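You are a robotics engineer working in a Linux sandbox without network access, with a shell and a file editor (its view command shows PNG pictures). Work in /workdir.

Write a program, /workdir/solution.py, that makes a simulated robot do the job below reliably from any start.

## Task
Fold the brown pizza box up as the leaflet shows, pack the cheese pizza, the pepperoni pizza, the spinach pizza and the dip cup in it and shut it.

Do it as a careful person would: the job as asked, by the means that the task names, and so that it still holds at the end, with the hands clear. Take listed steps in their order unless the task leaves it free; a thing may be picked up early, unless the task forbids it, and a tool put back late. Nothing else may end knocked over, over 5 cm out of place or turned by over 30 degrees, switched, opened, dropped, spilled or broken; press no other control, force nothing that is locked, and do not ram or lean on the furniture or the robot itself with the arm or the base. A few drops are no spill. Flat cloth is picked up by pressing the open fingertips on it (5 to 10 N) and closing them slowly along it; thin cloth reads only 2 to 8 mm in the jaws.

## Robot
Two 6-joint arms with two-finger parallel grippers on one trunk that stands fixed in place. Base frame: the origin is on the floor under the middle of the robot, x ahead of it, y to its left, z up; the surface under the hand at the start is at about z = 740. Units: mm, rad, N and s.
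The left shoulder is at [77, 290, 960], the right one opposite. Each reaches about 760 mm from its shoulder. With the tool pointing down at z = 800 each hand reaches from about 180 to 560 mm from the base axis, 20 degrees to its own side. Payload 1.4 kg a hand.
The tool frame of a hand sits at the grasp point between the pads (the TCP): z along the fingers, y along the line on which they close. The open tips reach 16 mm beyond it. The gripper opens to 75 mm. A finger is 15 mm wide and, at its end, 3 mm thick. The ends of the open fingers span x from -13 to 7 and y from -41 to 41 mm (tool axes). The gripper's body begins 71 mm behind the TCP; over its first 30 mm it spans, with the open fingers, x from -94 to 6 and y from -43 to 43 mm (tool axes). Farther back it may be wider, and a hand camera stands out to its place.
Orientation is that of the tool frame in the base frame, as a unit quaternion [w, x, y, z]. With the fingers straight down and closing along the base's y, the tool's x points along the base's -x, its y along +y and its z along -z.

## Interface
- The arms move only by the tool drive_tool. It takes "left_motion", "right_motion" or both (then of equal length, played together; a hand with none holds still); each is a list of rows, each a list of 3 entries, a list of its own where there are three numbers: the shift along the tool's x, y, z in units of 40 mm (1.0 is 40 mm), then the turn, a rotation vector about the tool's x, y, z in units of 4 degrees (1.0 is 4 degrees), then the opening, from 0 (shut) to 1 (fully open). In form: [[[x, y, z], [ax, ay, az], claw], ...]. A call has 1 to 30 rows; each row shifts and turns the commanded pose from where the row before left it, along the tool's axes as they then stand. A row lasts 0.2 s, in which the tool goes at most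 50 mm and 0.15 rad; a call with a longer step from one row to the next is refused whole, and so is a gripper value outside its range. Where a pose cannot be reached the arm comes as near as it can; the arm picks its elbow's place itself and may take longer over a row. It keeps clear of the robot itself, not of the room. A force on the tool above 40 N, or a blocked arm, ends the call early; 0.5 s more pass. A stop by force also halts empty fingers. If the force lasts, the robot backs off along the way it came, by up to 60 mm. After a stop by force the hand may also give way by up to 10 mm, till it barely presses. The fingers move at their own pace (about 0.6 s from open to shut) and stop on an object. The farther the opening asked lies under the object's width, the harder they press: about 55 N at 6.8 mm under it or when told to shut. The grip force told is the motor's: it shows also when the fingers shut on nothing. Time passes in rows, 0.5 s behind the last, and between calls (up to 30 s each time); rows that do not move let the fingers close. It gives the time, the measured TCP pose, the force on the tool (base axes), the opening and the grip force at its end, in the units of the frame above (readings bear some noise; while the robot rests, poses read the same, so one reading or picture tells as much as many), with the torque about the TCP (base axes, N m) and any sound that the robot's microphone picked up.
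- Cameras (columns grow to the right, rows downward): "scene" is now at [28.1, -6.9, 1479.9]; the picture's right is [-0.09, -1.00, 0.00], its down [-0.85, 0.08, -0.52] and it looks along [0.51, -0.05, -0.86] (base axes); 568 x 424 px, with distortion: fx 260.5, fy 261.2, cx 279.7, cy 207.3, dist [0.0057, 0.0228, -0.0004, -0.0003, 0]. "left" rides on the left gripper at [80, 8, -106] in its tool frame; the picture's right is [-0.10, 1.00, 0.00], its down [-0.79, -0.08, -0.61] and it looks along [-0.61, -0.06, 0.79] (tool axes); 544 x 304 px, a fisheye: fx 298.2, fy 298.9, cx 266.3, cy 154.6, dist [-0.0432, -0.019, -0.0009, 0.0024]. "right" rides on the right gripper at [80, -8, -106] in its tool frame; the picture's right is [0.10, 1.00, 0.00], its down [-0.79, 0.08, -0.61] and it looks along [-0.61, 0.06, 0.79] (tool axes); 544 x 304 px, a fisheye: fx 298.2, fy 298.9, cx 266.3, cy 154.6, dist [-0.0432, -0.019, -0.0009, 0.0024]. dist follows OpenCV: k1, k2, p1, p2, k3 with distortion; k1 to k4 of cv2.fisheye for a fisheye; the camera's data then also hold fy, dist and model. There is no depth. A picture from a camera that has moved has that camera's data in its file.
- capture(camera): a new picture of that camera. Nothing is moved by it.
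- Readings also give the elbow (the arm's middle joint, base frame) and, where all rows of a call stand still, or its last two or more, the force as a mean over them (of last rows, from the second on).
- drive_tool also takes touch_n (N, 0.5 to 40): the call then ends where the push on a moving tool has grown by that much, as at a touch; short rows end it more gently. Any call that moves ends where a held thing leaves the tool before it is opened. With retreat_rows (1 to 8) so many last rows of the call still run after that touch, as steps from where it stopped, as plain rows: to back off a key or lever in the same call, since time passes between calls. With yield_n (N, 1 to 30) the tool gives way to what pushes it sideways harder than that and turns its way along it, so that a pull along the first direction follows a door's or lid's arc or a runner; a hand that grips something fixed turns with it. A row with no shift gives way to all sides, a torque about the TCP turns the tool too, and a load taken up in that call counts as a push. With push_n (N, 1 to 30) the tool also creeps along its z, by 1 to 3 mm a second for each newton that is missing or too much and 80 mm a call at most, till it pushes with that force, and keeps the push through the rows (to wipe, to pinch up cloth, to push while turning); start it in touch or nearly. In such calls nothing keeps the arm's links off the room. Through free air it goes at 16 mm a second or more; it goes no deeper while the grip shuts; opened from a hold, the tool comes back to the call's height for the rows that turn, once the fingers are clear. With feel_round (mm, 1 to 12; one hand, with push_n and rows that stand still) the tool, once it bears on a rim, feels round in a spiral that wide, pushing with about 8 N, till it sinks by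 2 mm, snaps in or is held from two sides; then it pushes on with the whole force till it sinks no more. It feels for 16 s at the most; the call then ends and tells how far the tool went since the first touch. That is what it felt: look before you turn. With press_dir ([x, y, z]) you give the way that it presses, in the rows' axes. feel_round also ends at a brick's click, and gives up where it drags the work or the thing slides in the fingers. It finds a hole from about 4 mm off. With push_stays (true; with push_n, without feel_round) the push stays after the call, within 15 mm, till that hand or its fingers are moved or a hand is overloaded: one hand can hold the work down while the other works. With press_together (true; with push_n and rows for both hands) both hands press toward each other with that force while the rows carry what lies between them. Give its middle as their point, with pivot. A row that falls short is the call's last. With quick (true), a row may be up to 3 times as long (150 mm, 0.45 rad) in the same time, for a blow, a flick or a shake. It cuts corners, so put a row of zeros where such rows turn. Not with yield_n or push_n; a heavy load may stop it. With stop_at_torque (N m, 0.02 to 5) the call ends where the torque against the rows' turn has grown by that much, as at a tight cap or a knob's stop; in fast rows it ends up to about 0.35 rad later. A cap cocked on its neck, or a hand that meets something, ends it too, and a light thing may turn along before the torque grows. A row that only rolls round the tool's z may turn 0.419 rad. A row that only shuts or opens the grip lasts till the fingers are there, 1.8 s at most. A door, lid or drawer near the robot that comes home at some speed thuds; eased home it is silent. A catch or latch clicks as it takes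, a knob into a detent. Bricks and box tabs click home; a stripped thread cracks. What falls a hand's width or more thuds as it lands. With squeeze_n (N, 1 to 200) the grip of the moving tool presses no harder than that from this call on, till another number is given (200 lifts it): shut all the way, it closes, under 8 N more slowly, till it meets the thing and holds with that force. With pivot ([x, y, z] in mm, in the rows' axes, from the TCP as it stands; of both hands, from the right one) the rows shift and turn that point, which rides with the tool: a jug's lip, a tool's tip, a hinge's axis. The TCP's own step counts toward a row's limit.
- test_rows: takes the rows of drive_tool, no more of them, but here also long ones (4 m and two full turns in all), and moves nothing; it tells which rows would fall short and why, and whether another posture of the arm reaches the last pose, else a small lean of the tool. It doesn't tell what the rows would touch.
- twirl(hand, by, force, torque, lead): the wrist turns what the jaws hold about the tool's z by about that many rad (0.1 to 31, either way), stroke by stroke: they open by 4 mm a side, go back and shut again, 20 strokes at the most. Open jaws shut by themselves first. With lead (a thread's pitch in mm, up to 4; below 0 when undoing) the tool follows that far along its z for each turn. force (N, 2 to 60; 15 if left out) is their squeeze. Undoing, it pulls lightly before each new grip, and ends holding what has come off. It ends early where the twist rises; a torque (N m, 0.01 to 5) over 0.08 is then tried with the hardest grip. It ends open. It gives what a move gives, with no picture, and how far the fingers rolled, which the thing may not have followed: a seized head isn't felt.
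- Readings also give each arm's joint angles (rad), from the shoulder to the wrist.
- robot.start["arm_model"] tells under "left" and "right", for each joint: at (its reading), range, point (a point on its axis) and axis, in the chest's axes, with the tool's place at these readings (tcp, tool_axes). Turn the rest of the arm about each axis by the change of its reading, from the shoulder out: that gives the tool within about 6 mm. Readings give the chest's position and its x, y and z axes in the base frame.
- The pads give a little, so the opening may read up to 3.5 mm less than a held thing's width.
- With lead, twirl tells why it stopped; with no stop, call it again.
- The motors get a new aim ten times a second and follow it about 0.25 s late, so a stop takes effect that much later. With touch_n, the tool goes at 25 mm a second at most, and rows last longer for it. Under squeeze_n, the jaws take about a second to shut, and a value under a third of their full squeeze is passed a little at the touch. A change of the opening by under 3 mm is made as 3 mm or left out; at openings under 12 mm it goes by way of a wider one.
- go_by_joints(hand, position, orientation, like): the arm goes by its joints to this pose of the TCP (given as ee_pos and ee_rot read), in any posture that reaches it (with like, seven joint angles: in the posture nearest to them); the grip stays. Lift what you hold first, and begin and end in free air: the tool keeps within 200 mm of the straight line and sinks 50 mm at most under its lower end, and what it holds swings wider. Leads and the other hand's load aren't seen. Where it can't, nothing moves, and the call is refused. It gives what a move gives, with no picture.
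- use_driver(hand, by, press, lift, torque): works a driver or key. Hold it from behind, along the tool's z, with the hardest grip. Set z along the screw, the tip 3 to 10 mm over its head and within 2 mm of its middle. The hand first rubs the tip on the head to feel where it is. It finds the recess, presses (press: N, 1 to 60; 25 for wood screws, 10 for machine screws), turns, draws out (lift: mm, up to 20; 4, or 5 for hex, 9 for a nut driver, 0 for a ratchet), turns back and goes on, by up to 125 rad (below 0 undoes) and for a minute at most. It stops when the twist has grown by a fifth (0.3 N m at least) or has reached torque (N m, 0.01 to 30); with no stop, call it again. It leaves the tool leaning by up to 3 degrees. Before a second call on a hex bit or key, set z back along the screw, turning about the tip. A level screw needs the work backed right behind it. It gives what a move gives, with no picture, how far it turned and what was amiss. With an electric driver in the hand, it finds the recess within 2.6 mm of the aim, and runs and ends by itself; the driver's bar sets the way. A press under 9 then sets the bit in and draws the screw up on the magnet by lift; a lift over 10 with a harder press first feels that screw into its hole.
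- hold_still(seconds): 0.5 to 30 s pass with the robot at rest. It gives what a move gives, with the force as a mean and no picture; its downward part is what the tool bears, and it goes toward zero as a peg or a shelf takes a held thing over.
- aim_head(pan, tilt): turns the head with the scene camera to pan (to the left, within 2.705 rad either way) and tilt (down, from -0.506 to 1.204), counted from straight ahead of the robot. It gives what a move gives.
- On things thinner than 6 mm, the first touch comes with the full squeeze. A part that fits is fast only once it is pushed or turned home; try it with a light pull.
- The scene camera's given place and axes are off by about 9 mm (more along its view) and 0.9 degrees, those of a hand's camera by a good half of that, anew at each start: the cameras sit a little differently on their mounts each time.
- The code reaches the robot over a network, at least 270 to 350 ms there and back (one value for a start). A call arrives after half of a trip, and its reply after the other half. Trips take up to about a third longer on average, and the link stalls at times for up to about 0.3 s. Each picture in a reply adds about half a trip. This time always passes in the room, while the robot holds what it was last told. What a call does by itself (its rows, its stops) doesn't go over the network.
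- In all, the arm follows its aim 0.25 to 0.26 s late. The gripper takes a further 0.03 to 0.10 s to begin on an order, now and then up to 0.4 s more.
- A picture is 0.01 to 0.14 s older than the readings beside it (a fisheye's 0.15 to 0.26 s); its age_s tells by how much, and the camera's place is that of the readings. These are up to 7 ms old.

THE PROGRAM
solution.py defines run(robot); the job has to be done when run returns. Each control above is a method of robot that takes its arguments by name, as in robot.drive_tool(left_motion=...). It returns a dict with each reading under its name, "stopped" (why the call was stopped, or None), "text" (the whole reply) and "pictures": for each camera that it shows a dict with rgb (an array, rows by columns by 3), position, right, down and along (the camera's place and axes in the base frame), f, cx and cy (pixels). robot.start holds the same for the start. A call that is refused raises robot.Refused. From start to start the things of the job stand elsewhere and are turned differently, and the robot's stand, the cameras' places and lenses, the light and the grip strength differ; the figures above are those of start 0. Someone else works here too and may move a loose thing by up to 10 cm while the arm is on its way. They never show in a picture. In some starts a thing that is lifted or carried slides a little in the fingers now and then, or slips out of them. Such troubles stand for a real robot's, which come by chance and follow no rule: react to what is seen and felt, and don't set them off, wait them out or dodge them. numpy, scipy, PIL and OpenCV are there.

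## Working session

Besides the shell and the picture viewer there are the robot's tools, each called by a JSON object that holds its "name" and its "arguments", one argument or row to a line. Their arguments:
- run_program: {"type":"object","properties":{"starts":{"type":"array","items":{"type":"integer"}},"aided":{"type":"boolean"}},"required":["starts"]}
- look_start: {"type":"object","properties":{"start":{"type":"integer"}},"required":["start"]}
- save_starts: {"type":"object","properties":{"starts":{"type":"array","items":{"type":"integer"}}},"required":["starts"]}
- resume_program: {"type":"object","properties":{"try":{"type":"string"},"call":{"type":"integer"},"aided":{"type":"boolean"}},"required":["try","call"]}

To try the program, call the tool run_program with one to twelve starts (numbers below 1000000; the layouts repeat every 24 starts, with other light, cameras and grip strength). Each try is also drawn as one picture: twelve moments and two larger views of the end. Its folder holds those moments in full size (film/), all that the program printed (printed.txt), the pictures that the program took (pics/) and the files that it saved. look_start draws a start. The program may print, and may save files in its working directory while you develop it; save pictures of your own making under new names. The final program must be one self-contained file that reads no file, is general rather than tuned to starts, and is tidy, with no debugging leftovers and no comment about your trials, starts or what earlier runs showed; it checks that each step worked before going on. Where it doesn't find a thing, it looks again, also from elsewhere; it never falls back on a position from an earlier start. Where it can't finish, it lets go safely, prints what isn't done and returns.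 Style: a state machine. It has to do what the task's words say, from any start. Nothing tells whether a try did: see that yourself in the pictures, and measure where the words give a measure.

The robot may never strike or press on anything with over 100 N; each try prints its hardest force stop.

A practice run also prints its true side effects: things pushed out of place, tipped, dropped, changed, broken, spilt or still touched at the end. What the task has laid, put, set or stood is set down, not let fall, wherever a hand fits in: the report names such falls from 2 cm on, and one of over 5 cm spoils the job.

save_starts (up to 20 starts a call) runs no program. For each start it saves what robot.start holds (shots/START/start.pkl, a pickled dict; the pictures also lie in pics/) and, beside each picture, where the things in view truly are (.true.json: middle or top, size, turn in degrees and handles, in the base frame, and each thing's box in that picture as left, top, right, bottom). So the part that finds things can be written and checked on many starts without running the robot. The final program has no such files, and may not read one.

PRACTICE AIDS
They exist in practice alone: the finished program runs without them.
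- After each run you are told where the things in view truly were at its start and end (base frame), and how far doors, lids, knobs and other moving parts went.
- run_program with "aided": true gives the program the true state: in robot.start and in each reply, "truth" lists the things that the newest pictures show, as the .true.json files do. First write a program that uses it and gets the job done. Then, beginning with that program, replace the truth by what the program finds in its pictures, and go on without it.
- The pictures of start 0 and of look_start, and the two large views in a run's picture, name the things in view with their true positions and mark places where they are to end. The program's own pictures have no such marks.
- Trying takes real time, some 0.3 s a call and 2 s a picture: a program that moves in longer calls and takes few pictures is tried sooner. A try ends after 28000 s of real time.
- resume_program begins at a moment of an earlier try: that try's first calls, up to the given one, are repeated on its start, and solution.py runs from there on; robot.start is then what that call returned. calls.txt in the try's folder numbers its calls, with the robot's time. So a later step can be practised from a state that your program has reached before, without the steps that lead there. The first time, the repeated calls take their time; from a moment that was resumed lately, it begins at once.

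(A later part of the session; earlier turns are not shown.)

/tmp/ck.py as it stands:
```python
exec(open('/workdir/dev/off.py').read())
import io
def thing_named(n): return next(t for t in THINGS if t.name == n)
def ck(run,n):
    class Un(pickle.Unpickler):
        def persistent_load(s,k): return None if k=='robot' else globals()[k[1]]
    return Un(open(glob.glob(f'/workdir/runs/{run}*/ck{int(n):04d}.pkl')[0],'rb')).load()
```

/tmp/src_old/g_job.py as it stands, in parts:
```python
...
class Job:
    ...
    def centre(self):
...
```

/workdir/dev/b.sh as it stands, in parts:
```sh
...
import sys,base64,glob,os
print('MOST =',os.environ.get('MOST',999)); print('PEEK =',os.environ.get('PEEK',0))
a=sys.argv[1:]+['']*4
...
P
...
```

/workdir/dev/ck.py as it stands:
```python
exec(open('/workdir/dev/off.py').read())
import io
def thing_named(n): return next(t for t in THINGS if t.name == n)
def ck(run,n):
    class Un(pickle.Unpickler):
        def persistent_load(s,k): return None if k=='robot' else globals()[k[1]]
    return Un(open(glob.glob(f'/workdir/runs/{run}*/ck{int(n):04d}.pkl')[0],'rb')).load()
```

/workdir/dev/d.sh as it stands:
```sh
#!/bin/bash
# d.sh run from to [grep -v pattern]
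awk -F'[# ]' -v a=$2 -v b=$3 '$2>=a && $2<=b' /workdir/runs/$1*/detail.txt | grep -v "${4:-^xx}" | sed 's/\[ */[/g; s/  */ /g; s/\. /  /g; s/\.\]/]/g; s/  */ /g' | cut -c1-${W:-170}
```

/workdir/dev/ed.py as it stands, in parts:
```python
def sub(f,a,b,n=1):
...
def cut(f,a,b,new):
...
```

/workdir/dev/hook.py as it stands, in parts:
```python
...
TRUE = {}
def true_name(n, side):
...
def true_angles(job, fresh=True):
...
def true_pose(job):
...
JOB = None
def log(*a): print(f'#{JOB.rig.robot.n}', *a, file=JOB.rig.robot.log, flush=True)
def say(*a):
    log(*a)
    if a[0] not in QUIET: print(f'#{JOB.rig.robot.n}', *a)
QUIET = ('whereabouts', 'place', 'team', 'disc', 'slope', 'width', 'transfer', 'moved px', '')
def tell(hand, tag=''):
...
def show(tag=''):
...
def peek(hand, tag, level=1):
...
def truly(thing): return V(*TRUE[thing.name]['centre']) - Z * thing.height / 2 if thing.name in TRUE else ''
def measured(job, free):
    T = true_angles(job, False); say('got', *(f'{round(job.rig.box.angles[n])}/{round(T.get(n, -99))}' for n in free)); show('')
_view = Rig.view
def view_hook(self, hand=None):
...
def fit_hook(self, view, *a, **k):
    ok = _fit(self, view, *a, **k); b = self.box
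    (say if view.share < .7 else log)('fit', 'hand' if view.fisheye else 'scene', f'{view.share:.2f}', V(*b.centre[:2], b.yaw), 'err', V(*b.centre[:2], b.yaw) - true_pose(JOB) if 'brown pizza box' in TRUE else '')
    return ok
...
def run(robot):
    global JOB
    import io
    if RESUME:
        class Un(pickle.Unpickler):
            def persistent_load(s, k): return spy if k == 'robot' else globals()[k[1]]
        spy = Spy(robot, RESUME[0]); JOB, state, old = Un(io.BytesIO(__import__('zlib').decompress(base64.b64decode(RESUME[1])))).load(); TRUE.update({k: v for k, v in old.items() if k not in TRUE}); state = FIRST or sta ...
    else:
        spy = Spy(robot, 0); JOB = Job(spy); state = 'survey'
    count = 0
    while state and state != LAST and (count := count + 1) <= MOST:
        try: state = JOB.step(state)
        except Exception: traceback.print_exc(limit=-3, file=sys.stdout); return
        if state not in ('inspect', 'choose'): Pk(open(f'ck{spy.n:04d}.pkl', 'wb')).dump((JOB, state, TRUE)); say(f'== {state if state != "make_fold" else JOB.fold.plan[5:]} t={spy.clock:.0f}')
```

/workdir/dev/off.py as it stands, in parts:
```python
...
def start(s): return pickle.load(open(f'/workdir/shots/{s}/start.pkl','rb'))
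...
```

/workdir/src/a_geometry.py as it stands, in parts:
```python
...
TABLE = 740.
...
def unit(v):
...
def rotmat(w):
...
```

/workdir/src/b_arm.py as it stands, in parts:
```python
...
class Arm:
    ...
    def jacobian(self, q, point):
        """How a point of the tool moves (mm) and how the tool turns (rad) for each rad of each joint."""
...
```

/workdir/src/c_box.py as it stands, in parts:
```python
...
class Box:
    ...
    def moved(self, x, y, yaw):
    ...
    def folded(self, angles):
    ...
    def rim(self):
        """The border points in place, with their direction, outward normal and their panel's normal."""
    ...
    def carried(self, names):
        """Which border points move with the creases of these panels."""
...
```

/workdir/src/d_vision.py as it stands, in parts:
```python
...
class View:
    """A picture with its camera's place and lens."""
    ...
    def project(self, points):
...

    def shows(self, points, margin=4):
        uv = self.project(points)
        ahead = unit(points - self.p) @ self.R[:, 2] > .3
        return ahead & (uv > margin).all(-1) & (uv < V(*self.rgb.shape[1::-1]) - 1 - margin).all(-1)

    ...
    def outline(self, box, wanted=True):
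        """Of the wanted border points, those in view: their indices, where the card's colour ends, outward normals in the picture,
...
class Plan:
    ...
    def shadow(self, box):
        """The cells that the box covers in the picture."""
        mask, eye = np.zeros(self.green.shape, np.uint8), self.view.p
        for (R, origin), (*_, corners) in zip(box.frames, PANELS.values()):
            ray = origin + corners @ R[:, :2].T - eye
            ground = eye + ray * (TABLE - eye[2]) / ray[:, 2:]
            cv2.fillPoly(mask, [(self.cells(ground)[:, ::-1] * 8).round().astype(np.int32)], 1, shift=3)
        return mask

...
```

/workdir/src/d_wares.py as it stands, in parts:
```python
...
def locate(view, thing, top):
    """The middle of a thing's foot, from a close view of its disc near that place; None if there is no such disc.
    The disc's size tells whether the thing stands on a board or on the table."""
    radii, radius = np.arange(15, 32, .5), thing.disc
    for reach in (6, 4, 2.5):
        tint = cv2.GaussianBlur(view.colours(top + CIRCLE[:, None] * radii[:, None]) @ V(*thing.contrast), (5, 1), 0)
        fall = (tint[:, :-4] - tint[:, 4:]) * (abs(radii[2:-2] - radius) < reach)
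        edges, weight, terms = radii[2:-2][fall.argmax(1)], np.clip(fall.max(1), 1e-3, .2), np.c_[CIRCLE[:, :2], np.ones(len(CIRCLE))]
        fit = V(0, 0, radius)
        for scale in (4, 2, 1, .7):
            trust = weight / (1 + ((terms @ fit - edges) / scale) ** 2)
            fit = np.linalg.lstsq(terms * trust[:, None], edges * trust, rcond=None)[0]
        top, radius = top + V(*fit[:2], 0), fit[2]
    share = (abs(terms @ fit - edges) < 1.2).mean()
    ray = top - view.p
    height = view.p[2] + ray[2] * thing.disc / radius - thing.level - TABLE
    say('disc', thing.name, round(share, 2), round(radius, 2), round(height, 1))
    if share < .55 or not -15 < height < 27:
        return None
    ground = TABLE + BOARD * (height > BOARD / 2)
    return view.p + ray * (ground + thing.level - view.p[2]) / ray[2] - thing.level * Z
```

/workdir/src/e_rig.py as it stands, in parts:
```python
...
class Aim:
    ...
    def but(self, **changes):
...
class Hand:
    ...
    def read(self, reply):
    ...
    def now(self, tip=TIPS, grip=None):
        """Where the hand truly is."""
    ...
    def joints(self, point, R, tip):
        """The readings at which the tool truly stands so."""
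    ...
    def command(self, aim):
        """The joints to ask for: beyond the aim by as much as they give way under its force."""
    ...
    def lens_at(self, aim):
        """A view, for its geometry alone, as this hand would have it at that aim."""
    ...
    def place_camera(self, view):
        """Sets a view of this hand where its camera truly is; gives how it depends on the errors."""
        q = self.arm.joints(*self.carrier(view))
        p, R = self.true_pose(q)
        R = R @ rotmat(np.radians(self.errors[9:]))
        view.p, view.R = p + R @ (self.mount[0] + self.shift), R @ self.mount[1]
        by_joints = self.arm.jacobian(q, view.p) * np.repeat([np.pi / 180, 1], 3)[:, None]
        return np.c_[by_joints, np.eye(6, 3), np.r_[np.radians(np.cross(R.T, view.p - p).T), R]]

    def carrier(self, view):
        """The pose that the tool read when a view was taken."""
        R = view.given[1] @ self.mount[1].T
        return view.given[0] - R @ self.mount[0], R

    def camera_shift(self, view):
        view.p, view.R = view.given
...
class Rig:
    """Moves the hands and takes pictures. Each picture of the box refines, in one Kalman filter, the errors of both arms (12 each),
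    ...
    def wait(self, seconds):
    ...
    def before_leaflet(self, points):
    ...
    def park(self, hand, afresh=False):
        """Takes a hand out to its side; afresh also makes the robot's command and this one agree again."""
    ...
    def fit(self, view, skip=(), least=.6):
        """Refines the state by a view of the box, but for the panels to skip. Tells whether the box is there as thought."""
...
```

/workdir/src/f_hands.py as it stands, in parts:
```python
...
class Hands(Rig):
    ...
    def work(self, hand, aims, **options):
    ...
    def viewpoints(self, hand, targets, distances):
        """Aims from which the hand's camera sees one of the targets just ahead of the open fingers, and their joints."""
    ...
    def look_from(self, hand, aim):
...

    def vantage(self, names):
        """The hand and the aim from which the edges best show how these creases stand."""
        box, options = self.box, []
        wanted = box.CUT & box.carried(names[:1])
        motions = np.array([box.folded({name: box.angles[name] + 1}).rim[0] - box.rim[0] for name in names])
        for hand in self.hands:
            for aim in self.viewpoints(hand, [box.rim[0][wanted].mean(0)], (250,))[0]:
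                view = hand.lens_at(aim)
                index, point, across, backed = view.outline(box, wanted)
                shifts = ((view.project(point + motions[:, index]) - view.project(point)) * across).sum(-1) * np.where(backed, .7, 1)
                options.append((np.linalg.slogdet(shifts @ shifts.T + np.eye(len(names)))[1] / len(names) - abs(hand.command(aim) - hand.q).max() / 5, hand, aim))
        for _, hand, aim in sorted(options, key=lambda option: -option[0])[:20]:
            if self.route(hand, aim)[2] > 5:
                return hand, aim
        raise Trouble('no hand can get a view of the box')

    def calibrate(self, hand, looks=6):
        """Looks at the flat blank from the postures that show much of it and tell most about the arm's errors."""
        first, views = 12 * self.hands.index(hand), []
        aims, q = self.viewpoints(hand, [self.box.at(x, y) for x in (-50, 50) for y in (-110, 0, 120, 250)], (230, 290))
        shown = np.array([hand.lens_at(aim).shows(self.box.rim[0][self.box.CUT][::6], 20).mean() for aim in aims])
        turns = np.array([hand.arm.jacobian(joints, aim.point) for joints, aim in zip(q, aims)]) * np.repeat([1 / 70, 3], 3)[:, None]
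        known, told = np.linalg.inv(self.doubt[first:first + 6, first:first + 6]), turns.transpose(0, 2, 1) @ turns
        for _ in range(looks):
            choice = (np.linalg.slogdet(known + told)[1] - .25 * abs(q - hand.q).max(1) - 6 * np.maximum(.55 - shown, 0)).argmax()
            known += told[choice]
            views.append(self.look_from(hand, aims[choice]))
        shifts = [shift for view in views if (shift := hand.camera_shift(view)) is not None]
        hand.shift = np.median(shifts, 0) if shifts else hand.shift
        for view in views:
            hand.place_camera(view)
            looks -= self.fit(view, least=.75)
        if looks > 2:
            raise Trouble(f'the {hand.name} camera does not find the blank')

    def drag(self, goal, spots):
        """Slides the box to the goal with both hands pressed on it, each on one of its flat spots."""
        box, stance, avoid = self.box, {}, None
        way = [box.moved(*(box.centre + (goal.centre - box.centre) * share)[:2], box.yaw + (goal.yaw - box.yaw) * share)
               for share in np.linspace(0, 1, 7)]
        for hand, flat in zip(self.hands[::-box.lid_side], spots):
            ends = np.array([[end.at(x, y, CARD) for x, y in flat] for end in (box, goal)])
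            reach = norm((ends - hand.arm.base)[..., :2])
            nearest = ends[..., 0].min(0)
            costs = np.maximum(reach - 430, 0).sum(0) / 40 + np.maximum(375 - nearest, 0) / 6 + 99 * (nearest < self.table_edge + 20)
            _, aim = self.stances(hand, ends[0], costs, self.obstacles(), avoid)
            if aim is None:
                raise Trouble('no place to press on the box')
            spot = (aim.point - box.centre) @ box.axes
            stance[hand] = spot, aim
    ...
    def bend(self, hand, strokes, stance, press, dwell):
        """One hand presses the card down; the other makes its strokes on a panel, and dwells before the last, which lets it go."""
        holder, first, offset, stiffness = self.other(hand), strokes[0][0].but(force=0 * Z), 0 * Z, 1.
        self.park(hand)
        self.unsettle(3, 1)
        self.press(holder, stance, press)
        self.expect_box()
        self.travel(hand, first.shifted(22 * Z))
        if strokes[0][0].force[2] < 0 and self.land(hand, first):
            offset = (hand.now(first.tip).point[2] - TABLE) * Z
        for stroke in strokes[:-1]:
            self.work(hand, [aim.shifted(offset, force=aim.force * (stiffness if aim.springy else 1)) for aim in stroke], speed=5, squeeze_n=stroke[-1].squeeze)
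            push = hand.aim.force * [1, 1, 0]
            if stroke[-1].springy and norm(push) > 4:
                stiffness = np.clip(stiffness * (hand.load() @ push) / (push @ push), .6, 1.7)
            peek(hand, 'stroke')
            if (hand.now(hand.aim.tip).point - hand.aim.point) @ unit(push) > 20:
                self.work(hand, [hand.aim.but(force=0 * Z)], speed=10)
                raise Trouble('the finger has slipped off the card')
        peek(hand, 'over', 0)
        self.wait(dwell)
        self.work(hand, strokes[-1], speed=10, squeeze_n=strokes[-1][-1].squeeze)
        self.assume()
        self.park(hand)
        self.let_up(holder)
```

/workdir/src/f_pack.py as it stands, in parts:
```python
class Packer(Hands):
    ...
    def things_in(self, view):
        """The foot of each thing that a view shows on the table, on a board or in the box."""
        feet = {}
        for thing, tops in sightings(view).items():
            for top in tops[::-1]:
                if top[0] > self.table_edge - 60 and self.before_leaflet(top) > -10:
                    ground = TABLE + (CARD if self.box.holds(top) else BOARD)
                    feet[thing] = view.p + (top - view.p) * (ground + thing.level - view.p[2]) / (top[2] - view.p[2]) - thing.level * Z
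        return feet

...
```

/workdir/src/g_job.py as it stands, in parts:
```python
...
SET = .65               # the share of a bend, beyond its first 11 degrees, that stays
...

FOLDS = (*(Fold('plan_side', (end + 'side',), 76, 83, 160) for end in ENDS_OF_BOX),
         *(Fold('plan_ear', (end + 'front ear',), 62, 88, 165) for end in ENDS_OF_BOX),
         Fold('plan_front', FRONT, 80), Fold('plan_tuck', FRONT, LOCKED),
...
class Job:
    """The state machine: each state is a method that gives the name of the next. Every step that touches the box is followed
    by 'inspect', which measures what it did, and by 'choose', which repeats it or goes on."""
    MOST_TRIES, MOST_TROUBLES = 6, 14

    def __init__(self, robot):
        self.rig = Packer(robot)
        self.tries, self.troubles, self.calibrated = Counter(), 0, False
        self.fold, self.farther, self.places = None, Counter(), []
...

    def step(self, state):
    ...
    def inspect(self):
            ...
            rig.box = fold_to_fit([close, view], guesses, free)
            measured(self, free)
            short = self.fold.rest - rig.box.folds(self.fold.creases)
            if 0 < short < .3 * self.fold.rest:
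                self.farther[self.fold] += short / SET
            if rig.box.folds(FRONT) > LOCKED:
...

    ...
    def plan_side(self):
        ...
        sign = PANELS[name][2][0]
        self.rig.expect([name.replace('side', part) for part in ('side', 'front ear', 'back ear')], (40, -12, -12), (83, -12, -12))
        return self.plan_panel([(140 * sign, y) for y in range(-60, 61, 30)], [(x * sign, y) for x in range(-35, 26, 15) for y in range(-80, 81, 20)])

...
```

View /tmp/m.png

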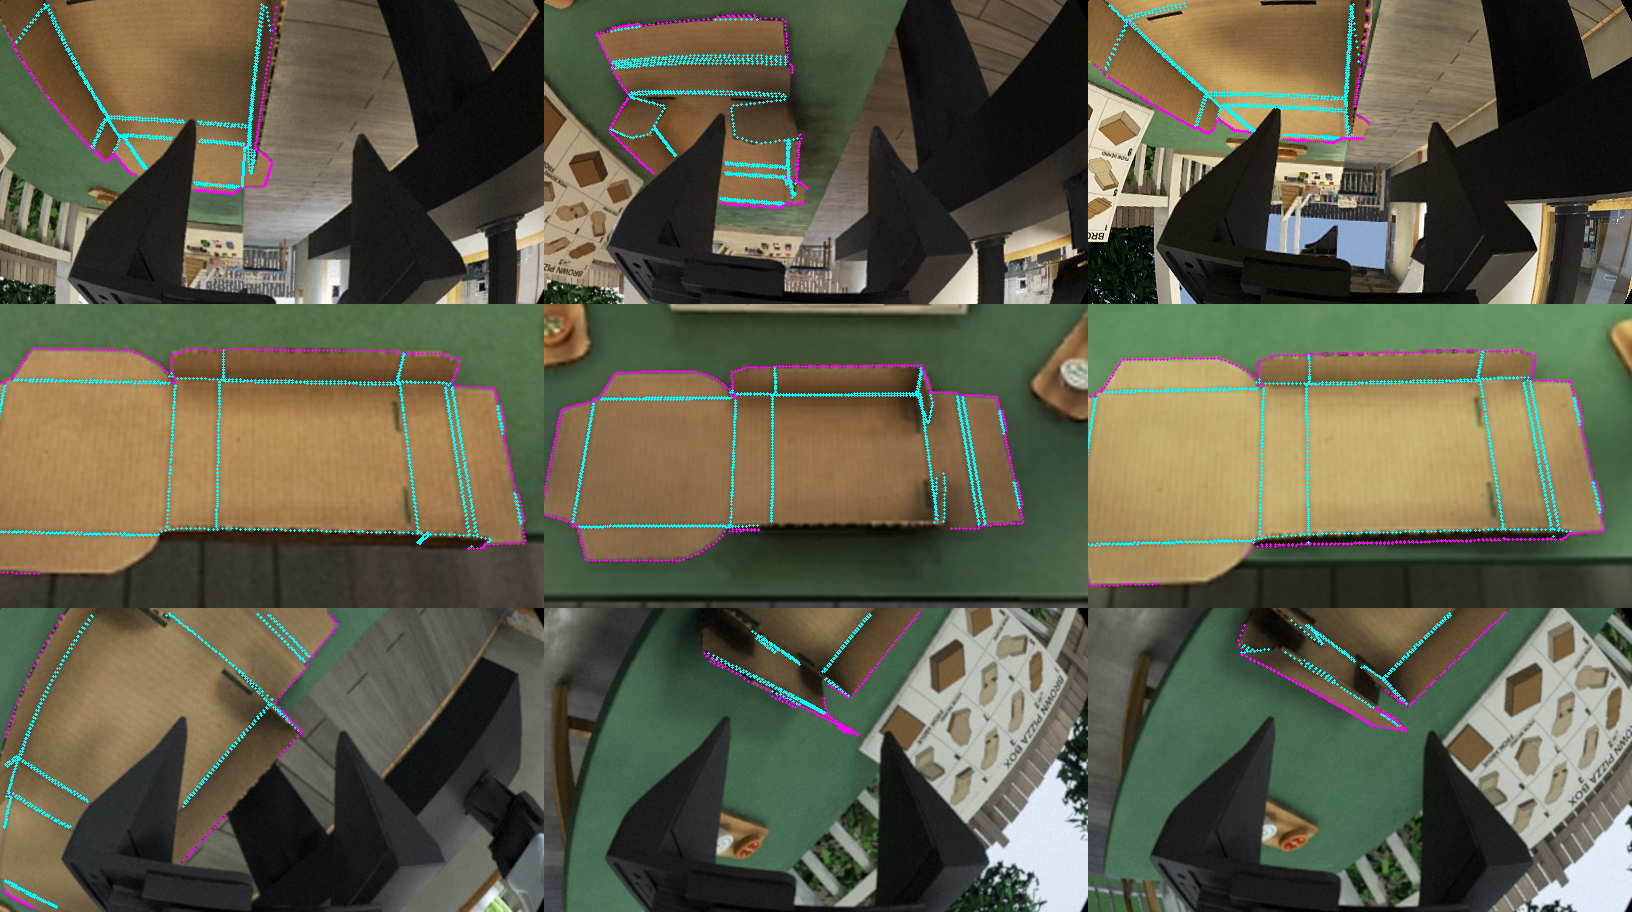

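```bash
cd /workdir; dev/d.sh 072_start14 120 142 'land\|bend r\|press'; echo; dev/d.sh 072_start5 159 181 'land\|bend r\|press'| grep 'bend\|team'; echo TUCK; dev/d.sh 072_start4 223 246 'land\|press'
```

```text
#120 fit hand 0.95 [383.9 -83.8 2.5] err [-11.1 1.2 0.5]
#120 got 81/81 -2/-1 1/-1
#120 TRUE [395 -85 2] 0 {'far side': 81}
#120 == side t=255
#120 team 2.5 left [-148 60 -6.5] [0.2, -0.25, -0.95] holder [20 40 3] [-0.17, 0.52, -0.84]
#128 whereabouts [4 -4] 0.0
#130 bend l aim [-148 60 -6.5] off [-2.3 2.1 0.7] f [0 0 0] load [0.9 -0.9 -3.6] F [1 0.9 2.8] w 75.0 
#131 bend l aim [-140 60 -6.5] off [10.9 -3.1 3.5] f [10 -1.2 3 ] load [7 -1.4 -2 ] F [-5.3 -1.4 2.9] w 75.0 
#132 bend l aim [-128.7 60 24.3] off [8.5 -3.2 0.3] f [9.4 -1.3 7.1] load [5.6 0.3 11.4] F [-7.5 0.4 -6.1] w 75.0 
#133 bend l aim [-103.2 60 37.6] off [3.3 -2.7 2.6] f [6.9 -1.1 3.1] load [6 -0.6 -0.2] F [-9.7 4.8 3.3] w 57.7 
#134 bend l aim [-89.3 60 37.2] off [3 -3 2] f [6 -1.1 0.4] load [5.1 -0.3 -1.1] F [-8.8 3.4 3.4] w 38.4 
#135 bend l aim [-79.3 60 32.5] off [-3.1 -2.7 0.9] f [5 -1 -2.1] load [5.9 -0 -3 ] F [-9 3.8 4.7] w 33.9 
#136 bend l aim [-68.1 60 24.1] off [-12.6 -0.3 -1.7] f [3.8 -0.9 -5.9] load [6.8 0.5 -3.2] F [-9.6 2.7 6.4] w 33.9 
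#138 bend l aim [-116.8 60 58.5] off [-0.6 0.4 -4.3] f [0 0 0] load [-1.2 1.7 10.7] F [0.8 0.4 -3.1] w 66.1 
#140 let_up r aim [20 40.1 30.4] off [-1.6 0.8 -2.4] f [0 0 0] load [-0.5 -2.4 2.9] F [2.4 0.7 -2.2] w 0.0 
#142 whereabouts [4 -4] 0.0
#142 fit scene 0.96 [385.6 -84 2.4] err [-9.4 1 0.4]
#142 place [395 -84 740] 0 22 274.0 640.0 {'chee': [600.0, 360.0, 752.0], 'pepp': [532.0, -510.0, 752.0], 'spin': [615.0, 272.0, 752.0], 'dip ': [442.0, -479.0, 752.0]}

#159 team 3.4 left [-148 -30 -6.5] [0.18, -0.48, -0.86] holder [35 -60 3] [-0.0, 0.35, -0.94]
#169 bend l aim [-148.3 -29.8 -6.5] off [0.4 2.9 2.5] f [0 0 0] load [0.6 -3.5 -8.5] F [-0.6 -0.8 2.4] w 75.0 
#170 bend l aim [-140.3 -29.8 -6.5] off [3.8 1.2 6.6] f [10 -1.7 3 ] load [10.6 -7.9 -13.3] F [-12 7 0.6] w 75.0 
#171 bend l aim [-128.9 -29.8 24.3] off [1.4 1.4 2.8] f [9.4 -1.7 7.1] load [9.9 -5.3 -0.3] F [-8.7 2.3 -4.6] w 75.0 
#172 bend l aim [-103.5 -29.8 37.6] off [8.6 -5.1 7.6] f [6.9 -1.5 3.1] load [5.4 -2.4 -4.4] F [-9.7 5.7 0.4] w 56.3 
#173 bend l aim [-89.5 -29.8 37.2] off [7.1 -4.5 7.1] f [5.6 -1.4 0.4] load [4.5 -2.4 -6.5] F [-7.8 6 2.8] w 38.1 
#174 bend l aim [-79.6 -29.8 32.5] off [8.6 -4.8 6 ] f [4.8 -1.3 -2 ] load [2.8 -0.9 -5.9] F [-5.8 4.1 5.7] w 34.2 
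#175 bend l aim [-68.4 -29.8 24.1] off [3.9 -4.4 6.4] f [2.7 -0.8 -4.4] load [2.5 -1.5 -10.5] F [-6.5 3.9 9.1] w 34.2 
#177 bend l aim [-117.1 -29.8 58.5] off [-0.4 0.1 -2.8] f [0 0 0] load [-0.8 2.1 4.7] F [0.8 0.3 -4.4] w 65.2 
TUCK
#223 fit hand 0.87 [392.6 -90.8 1.3] err [-2.4 1.2 0.3]
#223 got 55/54 44/35 0/10
#223 TRUE [395 -92 1] 0 {'near side': 78, 'front wall': 54, 'wall top': 35, 'inner wall': 10, 'far side': 82}
#223 == tuck t=596
#223 team 1.7 right [-0 -133.2 82.4] [0.24, 0.01, -0.97] holder [0 120 3] [0.34, -0.34, -0.87]
#230 whereabouts [0 0] 0.0
#232 bend r aim [0 -133.3 82.4] off [-2.1 0.3 0.4] f [0 0 0] load [0.9 -0.1 0.3] F [0.4 -0.5 2.2] w 54.1 
#232 bend l aim [0.1 119.9 2.1] off [-4.4 5.5 -2.4] f [0 0 -20] load [0.3 -1 -20.3] F [-1.1 2.4 21.2] w 59.8 
#233 bend r aim [0 -58.2 60.4] off [-5.6 -4.1 -1.4] f [0 1.4 -4.6] load [0.8 2.2 -2.2] F [-3.1 -4.3 8.8] w 53.7 
#233 bend l aim [0.1 119.9 2.1] off [-4.3 4.6 -2.2] f [-0 -0.9 -20 ] load [0.3 -1.6 -20.4] F [0.6 3.8 20.9] w 59.8 
#234 bend r aim [0 -60.3 33.5] off [-4.6 5.6 -3.2] f [0 1 -8] load [0.6 -1.3 -2.2] F [-4.4 -3.1 4.3] w 52.4 
#234 bend l aim [0.1 119.9 2.1] off [-4.2 4.9 -2.2] f [-0 -0.6 -20 ] load [0.2 -1.4 -20.4] F [-0.3 3.2 20.5] w 59.8 
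#235 goes on after stopped in row 8 (right hand): the held thing left the tool; the commanded pose is now the measured one
#236 bend r aim [0 -74.4 19.4] off [-4.1 4.6 -3.7] f [0 4 -13] load [0.5 2.6 -6.9] F [-0 -0.8 6.6] w 30.1 
#236 bend l aim [0.1 119.9 2.1] off [-4.1 3.2 -2.4] f [-0 -2.4 -20 ] load [-0.5 -2 -17.9] F [-0.2 6.3 26.7] w 59.8 
#237 bend r aim [2 -96 26.5] off [-4.6 4.9 -4.2] f [0 5 -12] load [0.5 3.9 -4.8] F [2.9 -5.2 6.7] w 14.6 
#237 bend l aim [0.1 119.9 2.1] off [-4.1 2.8 -2.3] f [-0 -3 -20] load [-0.1 -2.8 -18.4] F [0.2 8.5 27.2] w 59.8 
#238 bend r aim [2 -100 27.5] off [-5.7 7.9 -6.7] f [0 3 -18] load [1.5 3.8 -4.9] F [-1.4 -13 14.2] w 18.5 
#238 bend l aim [0.1 119.9 2.1] off [-4.1 3.3 -2.4] f [-0 -1.8 -20 ] load [0.2 -2 -18.7] F [-1.3 6.6 26.8] w 59.8 
#239 bend r aim [2 -100 27.5] off [-5.4 7.3 -6.9] f [0 3 -18] load [1.1 2.8 -8.2] F [0.6 -5.5 11.3] w 19.6 
#239 bend l aim [0.1 119.9 2.1] off [-4.1 3.2 -2.4] f [-0 -1.8 -20 ] load [0.2 -2 -18.6] F [-0.9 7.6 26.6] w 59.8 
#240 bend r aim [2 -100 27.5] off [-5.1 7.2 -6.8] f [0 3 -18] load [1.1 3 -7.9] F [-0.5 -4.8 10.1] w 20.1 
#240 bend l aim [0.1 119.9 2.1] off [-4.1 3.2 -2.4] f [-0 -1.8 -20 ] load [0.2 -2 -18.6] F [-0.2 7.2 26.1] w 59.8 
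#242 bend r aim [-7.4 -83.3 60.4] off [1.2 2.3 -3.3] f [0 0 0] load [-0.8 1.4 6.9] F [1.3 0.4 -2.7] w 37.7 
#242 bend l aim [0.1 119.9 2.1] off [-5.7 5.1 -4.1] f [0 0 -20] load [-0.8 0.4 -15.8] F [-0.4 5.1 27.2] w 59.8 
#244 let_up l aim [0.1 119.9 32.1] off [-0.7 0.2 -4.3] f [0 0 0] load [-3.6 3 11.9] F [1.6 0.5 -3 ] w 60.0 
#246 whereabouts [0 0] 0.0
#246 fit scene 0.96 [393.4 -90.3 1.5] err [-1.6 1.7 0.5]
#246 place [395 -84 740] 0 12 278.0 656.0 {'chee': [468.0, 378.0, 752.0], 'pepp': [588.0, -478.0, 752.0], 'spin': [542.0, 442.0, 752.0], 'dip ': [492.0, -447.0, 752.0]}
```

```bash
cd /workdir; grep -l click runs/0[4-6]*/detail.txt | tail -3; f=$(grep -l click runs/0[4-6]*/detail.txt | tail -1); grep -n 'bend r\|TRUE\|click' $f | cut -d: -f2- | sed 's/\[ */[/g; s/  */ /g' | cut -c1-190 | head -30; echo; dev/d.sh 072_start20 255 330 'land\|press\|bend r\|withdraw\|where\|place\|look_'
```

```text
runs/047_start4/detail.txt
runs/048_start4/detail.txt
#266 bend r aim [0. -134.1 81.2] off [-1.3 0.4 2.9] f [0. 0. 0.] load [1.5 1.1 -7.7] F [0.6 -1. 2. ] w 53.6 
#268 bend r aim [0. -58.1 60.4] off [-1.9 -0.4 0.6] f [-0. 2. -4.4] load [0.9 2.6 -7.7] F [-3.2 -3.5 3.2] w 53.6 
#270 bend r aim [0. -60.3 33.5] off [-1. 3.5 0.4] f [-0. 1. -8.] load [0.7 -0.1 -9. ] F [-3.8 -2.5 4. ] w 52.2 
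#272 bend r aim [0. -74.3 19.4] off [-1.8 -0.3 1.6] f [-0. 4. -13.] load [1.5 3.4 -18.2] F [1.3 -3.3 11.3] w 32.0 
#274 bend r aim [1.9 -96. 26.5] off [-1.7 2.3 0.9] f [-0. 5. -12.] load [1.2 4.2 -12.1] F [-1.9 -6. 14.2] w 20.2 
#276 bend r aim [1.9 -100. 27.5] off [-2.3 2. -0. ] f [-0. 3. -18.] load [0.6 5.2 -9.8] F [-1.7 -10.3 18.5] w 16.3 click, click
#276 bend l aim [-20. 120. -0.2] off [-5. -0.1 -0.1] f [0. -1.8 -20. ] load [3. -3.2 -25.8] F [-3.2 2.8 23.5] w 60.2 click, click
#278 bend r aim [1.9 -100. 27.5] off [-1.9 1.6 -0.1] f [-0. 3. -18.] load [0.6 3.5 -14.9] F [-1. -7.2 15.5] w 17.5 
#280 bend r aim [1.9 -100. 27.5] off [-1.7 1.4 -0.2] f [-0. 3. -18.] load [0.6 2.5 -17.5] F [-1.9 -5.2 14.2] w 18.0 
#283 bend r aim [-7.4 -83.3 60.4] off [0.7 0.5 -0.7] f [0. 0. 0.] load [-0.2 1. 2.6] F [1.2 -0. -2.9] w 37.1 

#255 fit hand 0.91 [391.8 58.4 3.6] err [-7.2 0.4 -0.4]
#255 got 67/61 29/34 0/2
#255 TRUE [399 58 4] 0 {'near side': 68, 'far front ear': 91, 'near front ear': 91, 'wall top': 34, 'front wall': 61, 'far side': 68}
#255 == tuck t=709
#255 team 1.9 left [-0 -126.3 86.8] [0.24, 0.02, -0.97] holder [40 160 3] [0.17, 0.17, -0.97]
#267 bend l aim [0 -126.3 86.8] off [-1.9 -1.1 1.4] f [0 0 0] load [0.8 1.1 -5.8] F [-0.3 -0.2 1.3] w 53.9 
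#268 bend l aim [0 -58.2 60.4] off [-6.2 -8.7 -1 ] f [-0 -0.7 -5.6] load [1.2 2.2 -10.1] F [-3.3 -2.7 5.5] w 53.9 
#269 bend l aim [-3.3 -92.6 62.2] off [0 0 0] f [0 0 0] load [0 0 0] F [1.4 1.7 16.7] w 52.4 
#276 fit scene 0.97 [393.5 57.8 2.8] err [-3.5 -2.2 -1.2]
#279 fit hand 0.98 [391.6 58.9 2.9] err [-5.4 -1.1 -1.1]
#279 got 66/61 28/34 2/2
#279 TRUE [397 60 4] 0 {'near side': 76, 'far side': 76}
#279 == tuck t=771
#279 team 1.8 left [-0 -127.2 86.4] [0.24, 0.01, -0.97] holder [40 160 3] [0.17, 0.17, -0.97]
#291 bend l aim [0 -127.2 86.4] off [-2 0.1 0.6] f [0 0 0] load [0.7 0.4 -3.4] F [0.1 -0.5 2.1] w 54.2 
#292 bend l aim [0 -58.2 60.4] off [-6.5 -8.3 -1.1] f [0 -0.5 -5.5] load [1.4 2.3 -9.2] F [-3.1 -4.9 5.5] w 53.9 
#293 bend l aim [0 -60.3 33.5] off [-10.8 -8.1 12.8] f [-0 1 -8] load [4.8 1 -35.7] F [-3.8 -2.4 36.7] w 51.8 
#294 bend l aim [-3.7 -91 59.7] off [0 0 0] f [0 0 0] load [0 0 0] F [1.4 3.4 16.8] w 47.4 
#301 fit scene 0.97 [394.7 59 2.7] err [-2.3 -1 -1.3]
#304 fit hand 1.00 [393.1 59.2 2.8] err [-3.9 -0.8 -1.2]
#304 got 66/61 32/37 3/6
#304 TRUE [397 60 4] 0 {'near side': 79, 'inner wall': 6, 'wall top': 37, 'far side': 81}
#304 == tuck t=834
#304 team 1.8 left [0 -123.4 87.3] [0.24, 0.01, -0.97] holder [40 160 3] [0.17, 0.17, -0.97]
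#316 bend l aim [0 -123.4 87.3] off [-0.6 0.3 2 ] f [0 0 0] load [1.4 1 -6.3] F [-0.8 -0.3 2.5] w 55.2 
#317 bend l aim [0 -58.2 60.4] off [-5.9 -9 -0.4] f [-0 -0.4 -5.3] load [1.4 2.8 -10.4] F [-2.7 -4.2 8 ] w 54.9 
#318 bend l aim [0 -60.3 33.5] off [-3.7 4.5 -2.4] f [0 1 -8] load [0.8 -0.5 -3.1] F [-3.7 -2.1 4.2] w 51.5 
#319 bend l aim [0 -74.4 19.4] off [-2.2 5.5 -2.2] f [0 4 -13] load [1.1 2.9 -9.1] F [-2.1 -0.7 9.1] w 30.7 
#320 bend l aim [2 -96 26.5] off [-2.6 6.1 -4.4] f [0 5 -12] load [0.5 4.6 -2.5] F [-2.1 -5.7 6.3] w 14.3 
#321 bend l aim [2 -100 27.5] off [-4.1 9 -6.8] f [0 3 -18] load [1.1 4.3 -5 ] F [-1.3 -13 13 ] w 18.3 
#322 bend l aim [2 -100 27.5] off [-3.6 8.4 -6.8] f [0 3 -18] load [0.8 3 -8.9] F [3.7 -1.6 12.6] w 19.5 
#323 bend l aim [2 -100 27.5] off [-3.4 8.3 -7 ] f [0 3 -18] load [0.5 2.7 -9.4] F [-0.4 -4.5 11.1] w 20.1 
#325 bend l aim [-7.3 -83.3 60.4] off [3 1.6 -3.6] f [0 0 0] load [-1.9 2.4 7.9] F [0.9 0.4 -1.5] w 37.2 
#327 let_up r aim [39.9 160 29.8] off [0.4 0.3 -2.3] f [0 0 0] load [-0.9 0.2 4.6] F [3.9 -0.7 -2.5] w 60.1 
#329 fit scene 0.97 [395.4 59.2 2.6] err [-2.6 -0.8 -1.4]
```

```bash
cd /workdir; cat > /tmp/s.py <<'E'
import re,glob
for f in sorted(glob.glob('runs/07[12]_start*/detail.txt')):
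    pos=goal=None; pend=None; out=[]
    for l in open(f):
        n=lambda s:[float(x) for x in re.findall(r'-?\d+\.?\d*',s)]
        if 'fit scene' in l:
            pos=n(l.split('[')[1])
            if pend: out.append(f'want {[round(g-p) for g,p in zip(pend[1],pend[0])]} short {[round(g-p) for g,p in zip(pend[1],pos)]}'); pend=None
        if ' place ' in l: goal=n(l.split('[')[1])[:2]+[0]
        if '== shift' in l: pend=(pos,goal)
    print(f[5:16],' | '.join(out))
E
python3 /tmp/s.py; dev/d.sh 072_start2 48 66 'land\|press\|look\|let_up' | head -12
```

```text
071_start0/ want [-100, -44, -16] short [-22, -5, -6] | want [-22, -5, -6] short [-8, -2, -2] | want [-8, -2, -2] short [-5, -2, -1]
071_start4/ want [-79, -20, -5] short [-22, -4, -2] | want [-17, -4, -2] short [-5, 0, -1] | want [-14, 8, -1] short [-5, 1, 0]
072_start0/ want [-102, -46, -17] short [-26, -6, -5] | want [-21, -6, -5] short [-6, 1, -2] | want [-11, 1, -2] short [-8, 1, -1] | want [-10, 2, -2] short [-4, 0, -1] | want [3, -1, -1] short [-29, 25, 1]
072_start14 want [-101, -89, -20] short [-30, -13, -7] | want [-30, -13, -7] short [-5, -1, -2]
072_start2/ want [-8, 47, -5] short [-5, 13, -2] | want [-5, 19, -2] short [-2, 6, -1] | want [-2, 12, -1] short [-2, 5, 0]
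072_start20 want [8, 8, -29] short [3, 8, -12] | want [3, 14, -12] short [2, 4, -5]
072_start4/ want [-79, -16, -5] short [-17, -1, -2] | want [-17, -1, -2] short [-6, 0, -1]
072_start5/ want [-77, 97, 4] short [-12, 16, 2]
#59 drag r aim [50.1 -40 3 ] off [-1.1 -4.3 -0.4] f [-1.1 4.1 -10 ] load [-1.6 5.3 -9.3] F [-2.1 -4.6 10.6] w 0.0 
#59 drag l aim [10 260 2.5] off [-2.9 -4 -0.5] f [1.4 4.1 -10 ] load [2.3 5.6 -9.6] F [-3.8 -3.6 10 ] w 0.0 
#60 drag r aim [52.1 -31.8 3 ] off [-3.4 -4.6 -0.7] f [-1.1 4.1 -10 ] load [-0.7 5.4 -9.7] F [-3.4 -6.1 10.3] w 0.0 
#60 drag l aim [15.2 267.2 2.5] off [-4.8 -3.3 -0.8] f [1.4 4.1 -10 ] load [2.2 5.7 -8.8] F [-0.4 -5.6 10.9] w 0.0 
#61 drag r aim [54.8 -39.2 3 ] off [-5.5 1.7 -0.4] f [-1.1 4.1 -10 ] load [0.1 3.2 -9.5] F [-1 -1 11.6] w 0.0 
#61 drag l aim [14.4 259.3 2.5] off [-4.3 3.6 -1 ] f [1.4 4.1 -10 ] load [1.2 3.3 -8.5] F [-2 -1.8 10.9] w 0.0 
#62 drag r aim [49.3 -37.5 2.5] off [-0.2 -1 -0.2] f [0 0 -10] load [0 0.4 -10.1] F [3.4 1.1 11.8] w 0.0 
#62 drag l aim [10.2 262.9 1.5] off [-0.8 -1 0 ] f [0 0 -10] load [0.1 0.5 -9.7] F [1.9 -0.5 12.2] w 0.0 
#66 whereabouts [8 -12] 3.0
#66 fit scene 0.97 [400.1 -96.8 2.2] err [0.1 1.2 0.2]
#66 place [395 -78 740] 5 101 230.0 628.0 {'chee': [665.0, 340.0, 752.0], 'pepp': [580.0, -440.0, 752.0], 'spin': [588.0, 318.0, 752.0], 'dip ': [507.0, -372.0, 752.0]}
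#66 == shift t=127
```

```bash
cd /workdir; cat > /tmp/e.py <<'E'
exec(open('/workdir/dev/ed.py').read())
H='/workdir/dev/hook.py'
sub(E,'''        """Sets a view of this hand where its camera truly is; gives how it depends on the errors."""
        q = self.arm.joints(*self.carrier(view))
        p, R = self.true_pose(q)
        R = R @ rotmat(np.radians(self.errors[9:]))
        view.p, view.R = p + R @ (self.mount[0] + self.shift), R @ self.mount[1]
        by_joints = self.arm.jacobian(q, view.p) * np.repeat([np.pi / 180, 1], 3)[:, None]
        return np.c_[by_joints, np.eye(6, 3), np.r_[np.radians(np.cross(R.T, view.p - p).T), R]]
''','''        """Sets a view of this hand where its camera truly is; gives how it depends on the errors."""
        q = self.arm.joints(*self.carrier(view))
        p, R = self.true_pose(q)
        R = R @ rotmat(np.radians(self.errors[9:]))
        view.p, view.R = p + R @ (self.mount[0] + self.shift), R @ self.mount[1]
        return self.dependence(q)

    def dependence(self, q):
        """How the camera's place (mm) and turn (degrees) depend on the errors."""
        p, R = self.true_pose(q)
        lever = R @ self.mount[0]
        by_joints = self.arm.jacobian(q, p + lever) * np.repeat([np.pi / 180, 1], 3)[:, None]
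        return np.c_[by_joints, np.eye(6, 3), np.r_[np.radians(np.cross(R.T, lever).T), R]]
''')
sub(F,'''        turns = np.array([hand.arm.jacobian(joints, aim.point) for joints, aim in zip(q, aims)]) * np.repeat([1 / 70, 3], 3)[:, None]
        known, told = np.linalg.inv(self.doubt[first:first + 6, first:first + 6]), turns.transpose(0, 2, 1) @ turns
''','''        seen = np.array([hand.dependence(joints) for joints in q]) / np.repeat([1.2, .3], 3)[:, None]
        known, told = np.linalg.inv(self.doubt[first:first + 12, first:first + 12]), seen.transpose(0, 2, 1) @ seen
''')
sub(F,'''            known += told[choice]
''','''            known, shown[choice] = known + told[choice], 0
''')
cut(F,'''    def vantage(self, names):''','''        for _, hand, aim in sorted(options''','''    def vantage(self, names, old=False):
        """The hand and the aim from which the edges best show how these creases stand. An edge shows well by its flutes
        or against the table."""
        box, options = self.box, []
        moving = box.carried(names[:1])
        motions = np.array([box.folded({name: box.angles[name] + 1}).rim[0] - box.rim[0] for name in names])
        for hand in self.hands:
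            for aim in self.viewpoints(hand, [box.rim[0][box.CUT & moving].mean(0)], (250,) if old else (200, 250))[0]:
                view = hand.lens_at(aim)
                index, point, across, backed = view.outline(box, box.CUT)
                ground = view.on_level(point, TABLE)
                clear = ~backed & (ground[:, 0] > self.table_edge + 10) & (self.before_leaflet(ground) > 0)
                weight = np.where(clear | ((box.rim[2][index] * unit(view.p - point)).sum(1) > .4), 1, .3)
                if old: weight = np.where(backed, .7, 1)
                shifts = ((view.project(point + motions[:, index]) - view.project(point)) * across).sum(-1) * weight * moving[index]
                told = np.linalg.slogdet(shifts @ shifts.T + np.eye(len(names)))[1] / len(names) + (not old) * np.log((clear & ~moving[index]).sum() + 10)
                options.append((told - abs(hand.command(aim) - hand.q).max() / 5, hand, aim))
''')
sub(D,'''    def shows(self, points, margin=4):''','''    def on_level(self, points, z):
        """Where the rays through these points meet that level."""
        ray = points - self.p
        return self.p + ray * (z - self.p[2]) / np.minimum(ray[..., 2:], -1e-3)

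    def shows(self, points, margin=4):''')
sub(D,'''        mask, eye = np.zeros(self.green.shape, np.uint8), self.view.p
''','''        mask = np.zeros(self.green.shape, np.uint8)
''')
sub(D,'''            ray = origin + corners @ R[:, :2].T - eye
            ground = eye + ray * (TABLE - eye[2]) / ray[:, 2:]
''','''            ground = self.view.on_level(origin + corners @ R[:, :2].T, TABLE)
''')
sub(W,'''view.p + ray * (ground + thing.level - view.p[2]) / ray[2] - thing.level * Z''','''view.on_level(top, ground + thing.level) - thing.level * Z''')
P='/workdir/src/f_pack.py'
sub(P,'''view.p + (top - view.p) * (ground + thing.level - view.p[2]) / (top[2] - view.p[2]) - thing.level * Z''','''view.on_level(top, ground + thing.level) - thing.level * Z''')
sub(F,'''        """Slides the box to the goal with both hands pressed on it, each on one of its flat spots."""
        box, stance, avoid = self.box, {}, None
        way = [box.moved(*(box.centre + (goal.centre - box.centre) * share)[:2], box.yaw + (goal.yaw - box.yaw) * share)
               for share in np.linspace(0, 1, 7)]
''','''        """Slides the box to the goal with both hands pressed on it, each on one of its flat spots. They creep on the card,
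        so they go farther than it does."""
        box, stance, avoid = self.box, {}, None
        way = [box.moved(*(box.centre + (goal.centre - box.centre) * share * 1.3)[:2], box.yaw + (goal.yaw - box.yaw) * share * 1.5)
               for share in np.linspace(0, 1, 7)]
''')
sub(F,'''for end in (box, goal)])''','''for end in (box, way[-1])])''')
sub(F,'''        peek(hand, 'over', 0)
        self.wait(dwell)
''','''        for _ in range(2 * hand.aim.springy):
            lag = (hand.aim.point - hand.now(hand.aim.tip).point) @ unit(push)
            if lag > 4:
                self.work(hand, [hand.aim.but(force=hand.aim.force + unit(hand.aim.force) * min(lag / 4, 3))], speed=5, still=2)
        peek(hand, 'over', 0)
        self.wait(dwell)
''')
sub(G,"(end + 'side',), 76, 83, 160)","(end + 'side',), 81, 91, 160)")
sub(G,"(end + 'front ear',), 62, 88, 165)","(end + 'front ear',), 78, 93, 165)")
sub(G,"(40, -12, -12), (83, -12, -12)","(45, 0, 0), (88, -12, -12)")
sub(G,'''            if 0 < short < .3 * self.fold.rest:
                self.farther[self.fold] += short / SET''','''            if 0 < short < .6 * self.fold.rest:
                self.farther[self.fold] += min(short / SET, 15)''')
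sub(G,"measured(self, free)","measured(self, free, view, close, guesses)")
cut(H,'def measured(','_view = Rig.view','''def vdump(v): return dict(p=v.p, R=v.R, rgb=v.rgb, f=v.f, c=v.c, dist=v.dist, fisheye=v.fisheye, share=v.share)
def measured(job, free, view, close, guesses):
    rig = job.rig; since = rig.robot.n - 4; got = dict(rig.box.angles); views = [view, close]
    if not TRUE: return say('got', *(round(got[n]) for n in free))
    truth = lambda: {true_name(n, rig.box.lid_side): t['now'] for n, t in TRUE.items() if 'now' in t and t['call'] >= since}
    if CHEAT: rig.box = rig.box.folded({n: a for n, a in truth().items() if n in free})
    if EXTRA:
        for hand in rig.hands: rig.park(hand)
        views.append(rig.look_from(*rig.vantage(job.fold.creases, True))); rig.fit(views[-1], skip=free)
    T = truth(); say('got', *(f'{round(got[n])}/{round(T.get(n, -99))}' for n in free)); show('')
    pickle.dump(dict(views=[vdump(v) for v in views], free=free, creases=job.fold.creases, outcomes=rig.outcomes, true=T, stale=true_angles(job, False), got=got, edge=rig.table_edge, leaflet=rig.leaflet,
                     box=(*rig.box.centre[:2], rig.box.yaw, rig.box.lid_side, got), seen=(*guesses[0].centre[:2], guesses[0].yaw, guesses[0].lid_side, guesses[0].angles)), open(f'insp{rig.robot.n:04d}.pkl', 'wb'))
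    if CHEAT: rig.box = rig.box.folded({n: a for n, a in T.items() if n in free})
''')
sub(H,"QUIET = ('whereabouts',","QUIET = ('stroke', 'over', 'press', 'beside', 'tuck', 'down', 'rub', 'free', 'seen', 'goes on after', 'whereabouts',")
sub(H,"""say(f'== {state if state != "make_fold" else JOB.fold.plan[5:]} t={spy.clock:.0f}')""","""log(f'== {state if state != "make_fold" else JOB.fold.plan[5:]} t={spy.clock:.0f}'); print(f'[{spy.n} {state if state != "make_fold" else JOB.fold.plan[5:]}]', end=' ')""")
sub(H,"""    if a[0] not in QUIET: print(f'#{JOB.rig.robot.n}', *a)""","""    if a[0] not in QUIET: print(*a)""")
sub(H,"(say if view.share < .7 else log)('fit'","log('fit'")
sub('/workdir/dev/b.sh',"print('PEEK =',os.environ.get('PEEK',0))","print('PEEK =',os.environ.get('PEEK',0)); print('CHEAT =',os.environ.get('CHEAT',0)); print('EXTRA =',os.environ.get('EXTRA',0))")
sub(G,"MOST_TRIES, MOST_TROUBLES = 6, 14","MOST_TRIES, MOST_TROUBLES = 3, 14")
E
python3 /tmp/e.py; PEEK=2 CHEAT=1 EXTRA=1 dev/b.sh; FIRST=wing python3 dev/dry.py 4 & python3 dev/dry.py 20; wait; cat > /tmp/t.py <<'E'
exec(open('/workdir/dev/ck.py').read())
job,state,T=ck('072_start5',6); rig=job.rig
st=start(5)
for hand in rig.hands:
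    hand.lens=View(st['pictures'][hand.name]); out=[]
    def look(h,aim): h.q=h.command(aim); print(np.degrees(h.q).round(),h.lens_at(aim).shows(rig.box.rim[0][rig.box.CUT],20).mean().round(2)); return None
    rig.look_from=look
    try: rig.calibrate(hand)
    except AttributeError: pass
E
python3 /tmp/t.py
```

```text
The box is folded, packed and shut.
4 282.0 shift[385. -84.] wing3.0 wing3.0 flap1.4 pack(0.0,0) pack(3.9,22) pack(2.7,12) pack(2.2,0) lid5.4 shut t=594 cpu=31
The box is folded, packed and shut.
20 218.0 shift[385.  72.] side2.9 side3.6 ear1.6 ear3.8 front2.7 tuck1.7 ear2.9 ear2.0 wing2.8 wing4.6 flap1.4 pack(2.6,12) pack(2.8,22) pack(5.6,36) pack(0.3,12) lid5.2 shut t=1222 cpu=97
[-23.  64.  40.  71.  13.  67.] 0.89
[ -58.   18.  130.   -7.  -23. -101.] 0.6
[ -6.  15. 131.  10.  38. -20.] 0.67
[-42.   2. 155. -19. -14.  59.] 0.86
[-46.  63.  33.  69. -14. -91.] 0.54
[ -56.   61.   45.   47.  -19. -100.] 0.7
[ -3.  59.  50.  77. -10. -47.] 0.8
[ 57.  20. 128.  -7.  22. 100.] 0.6
[ -19.    8.  147.  -12.  -26. -106.] 0.89
[60. 55. 52. 69. 27. 58.] 0.69
[ 17.  59.  39.  78. -15. 108.] 0.57
[-27.  23. 109.  54. -33.  20.] 0.56
```

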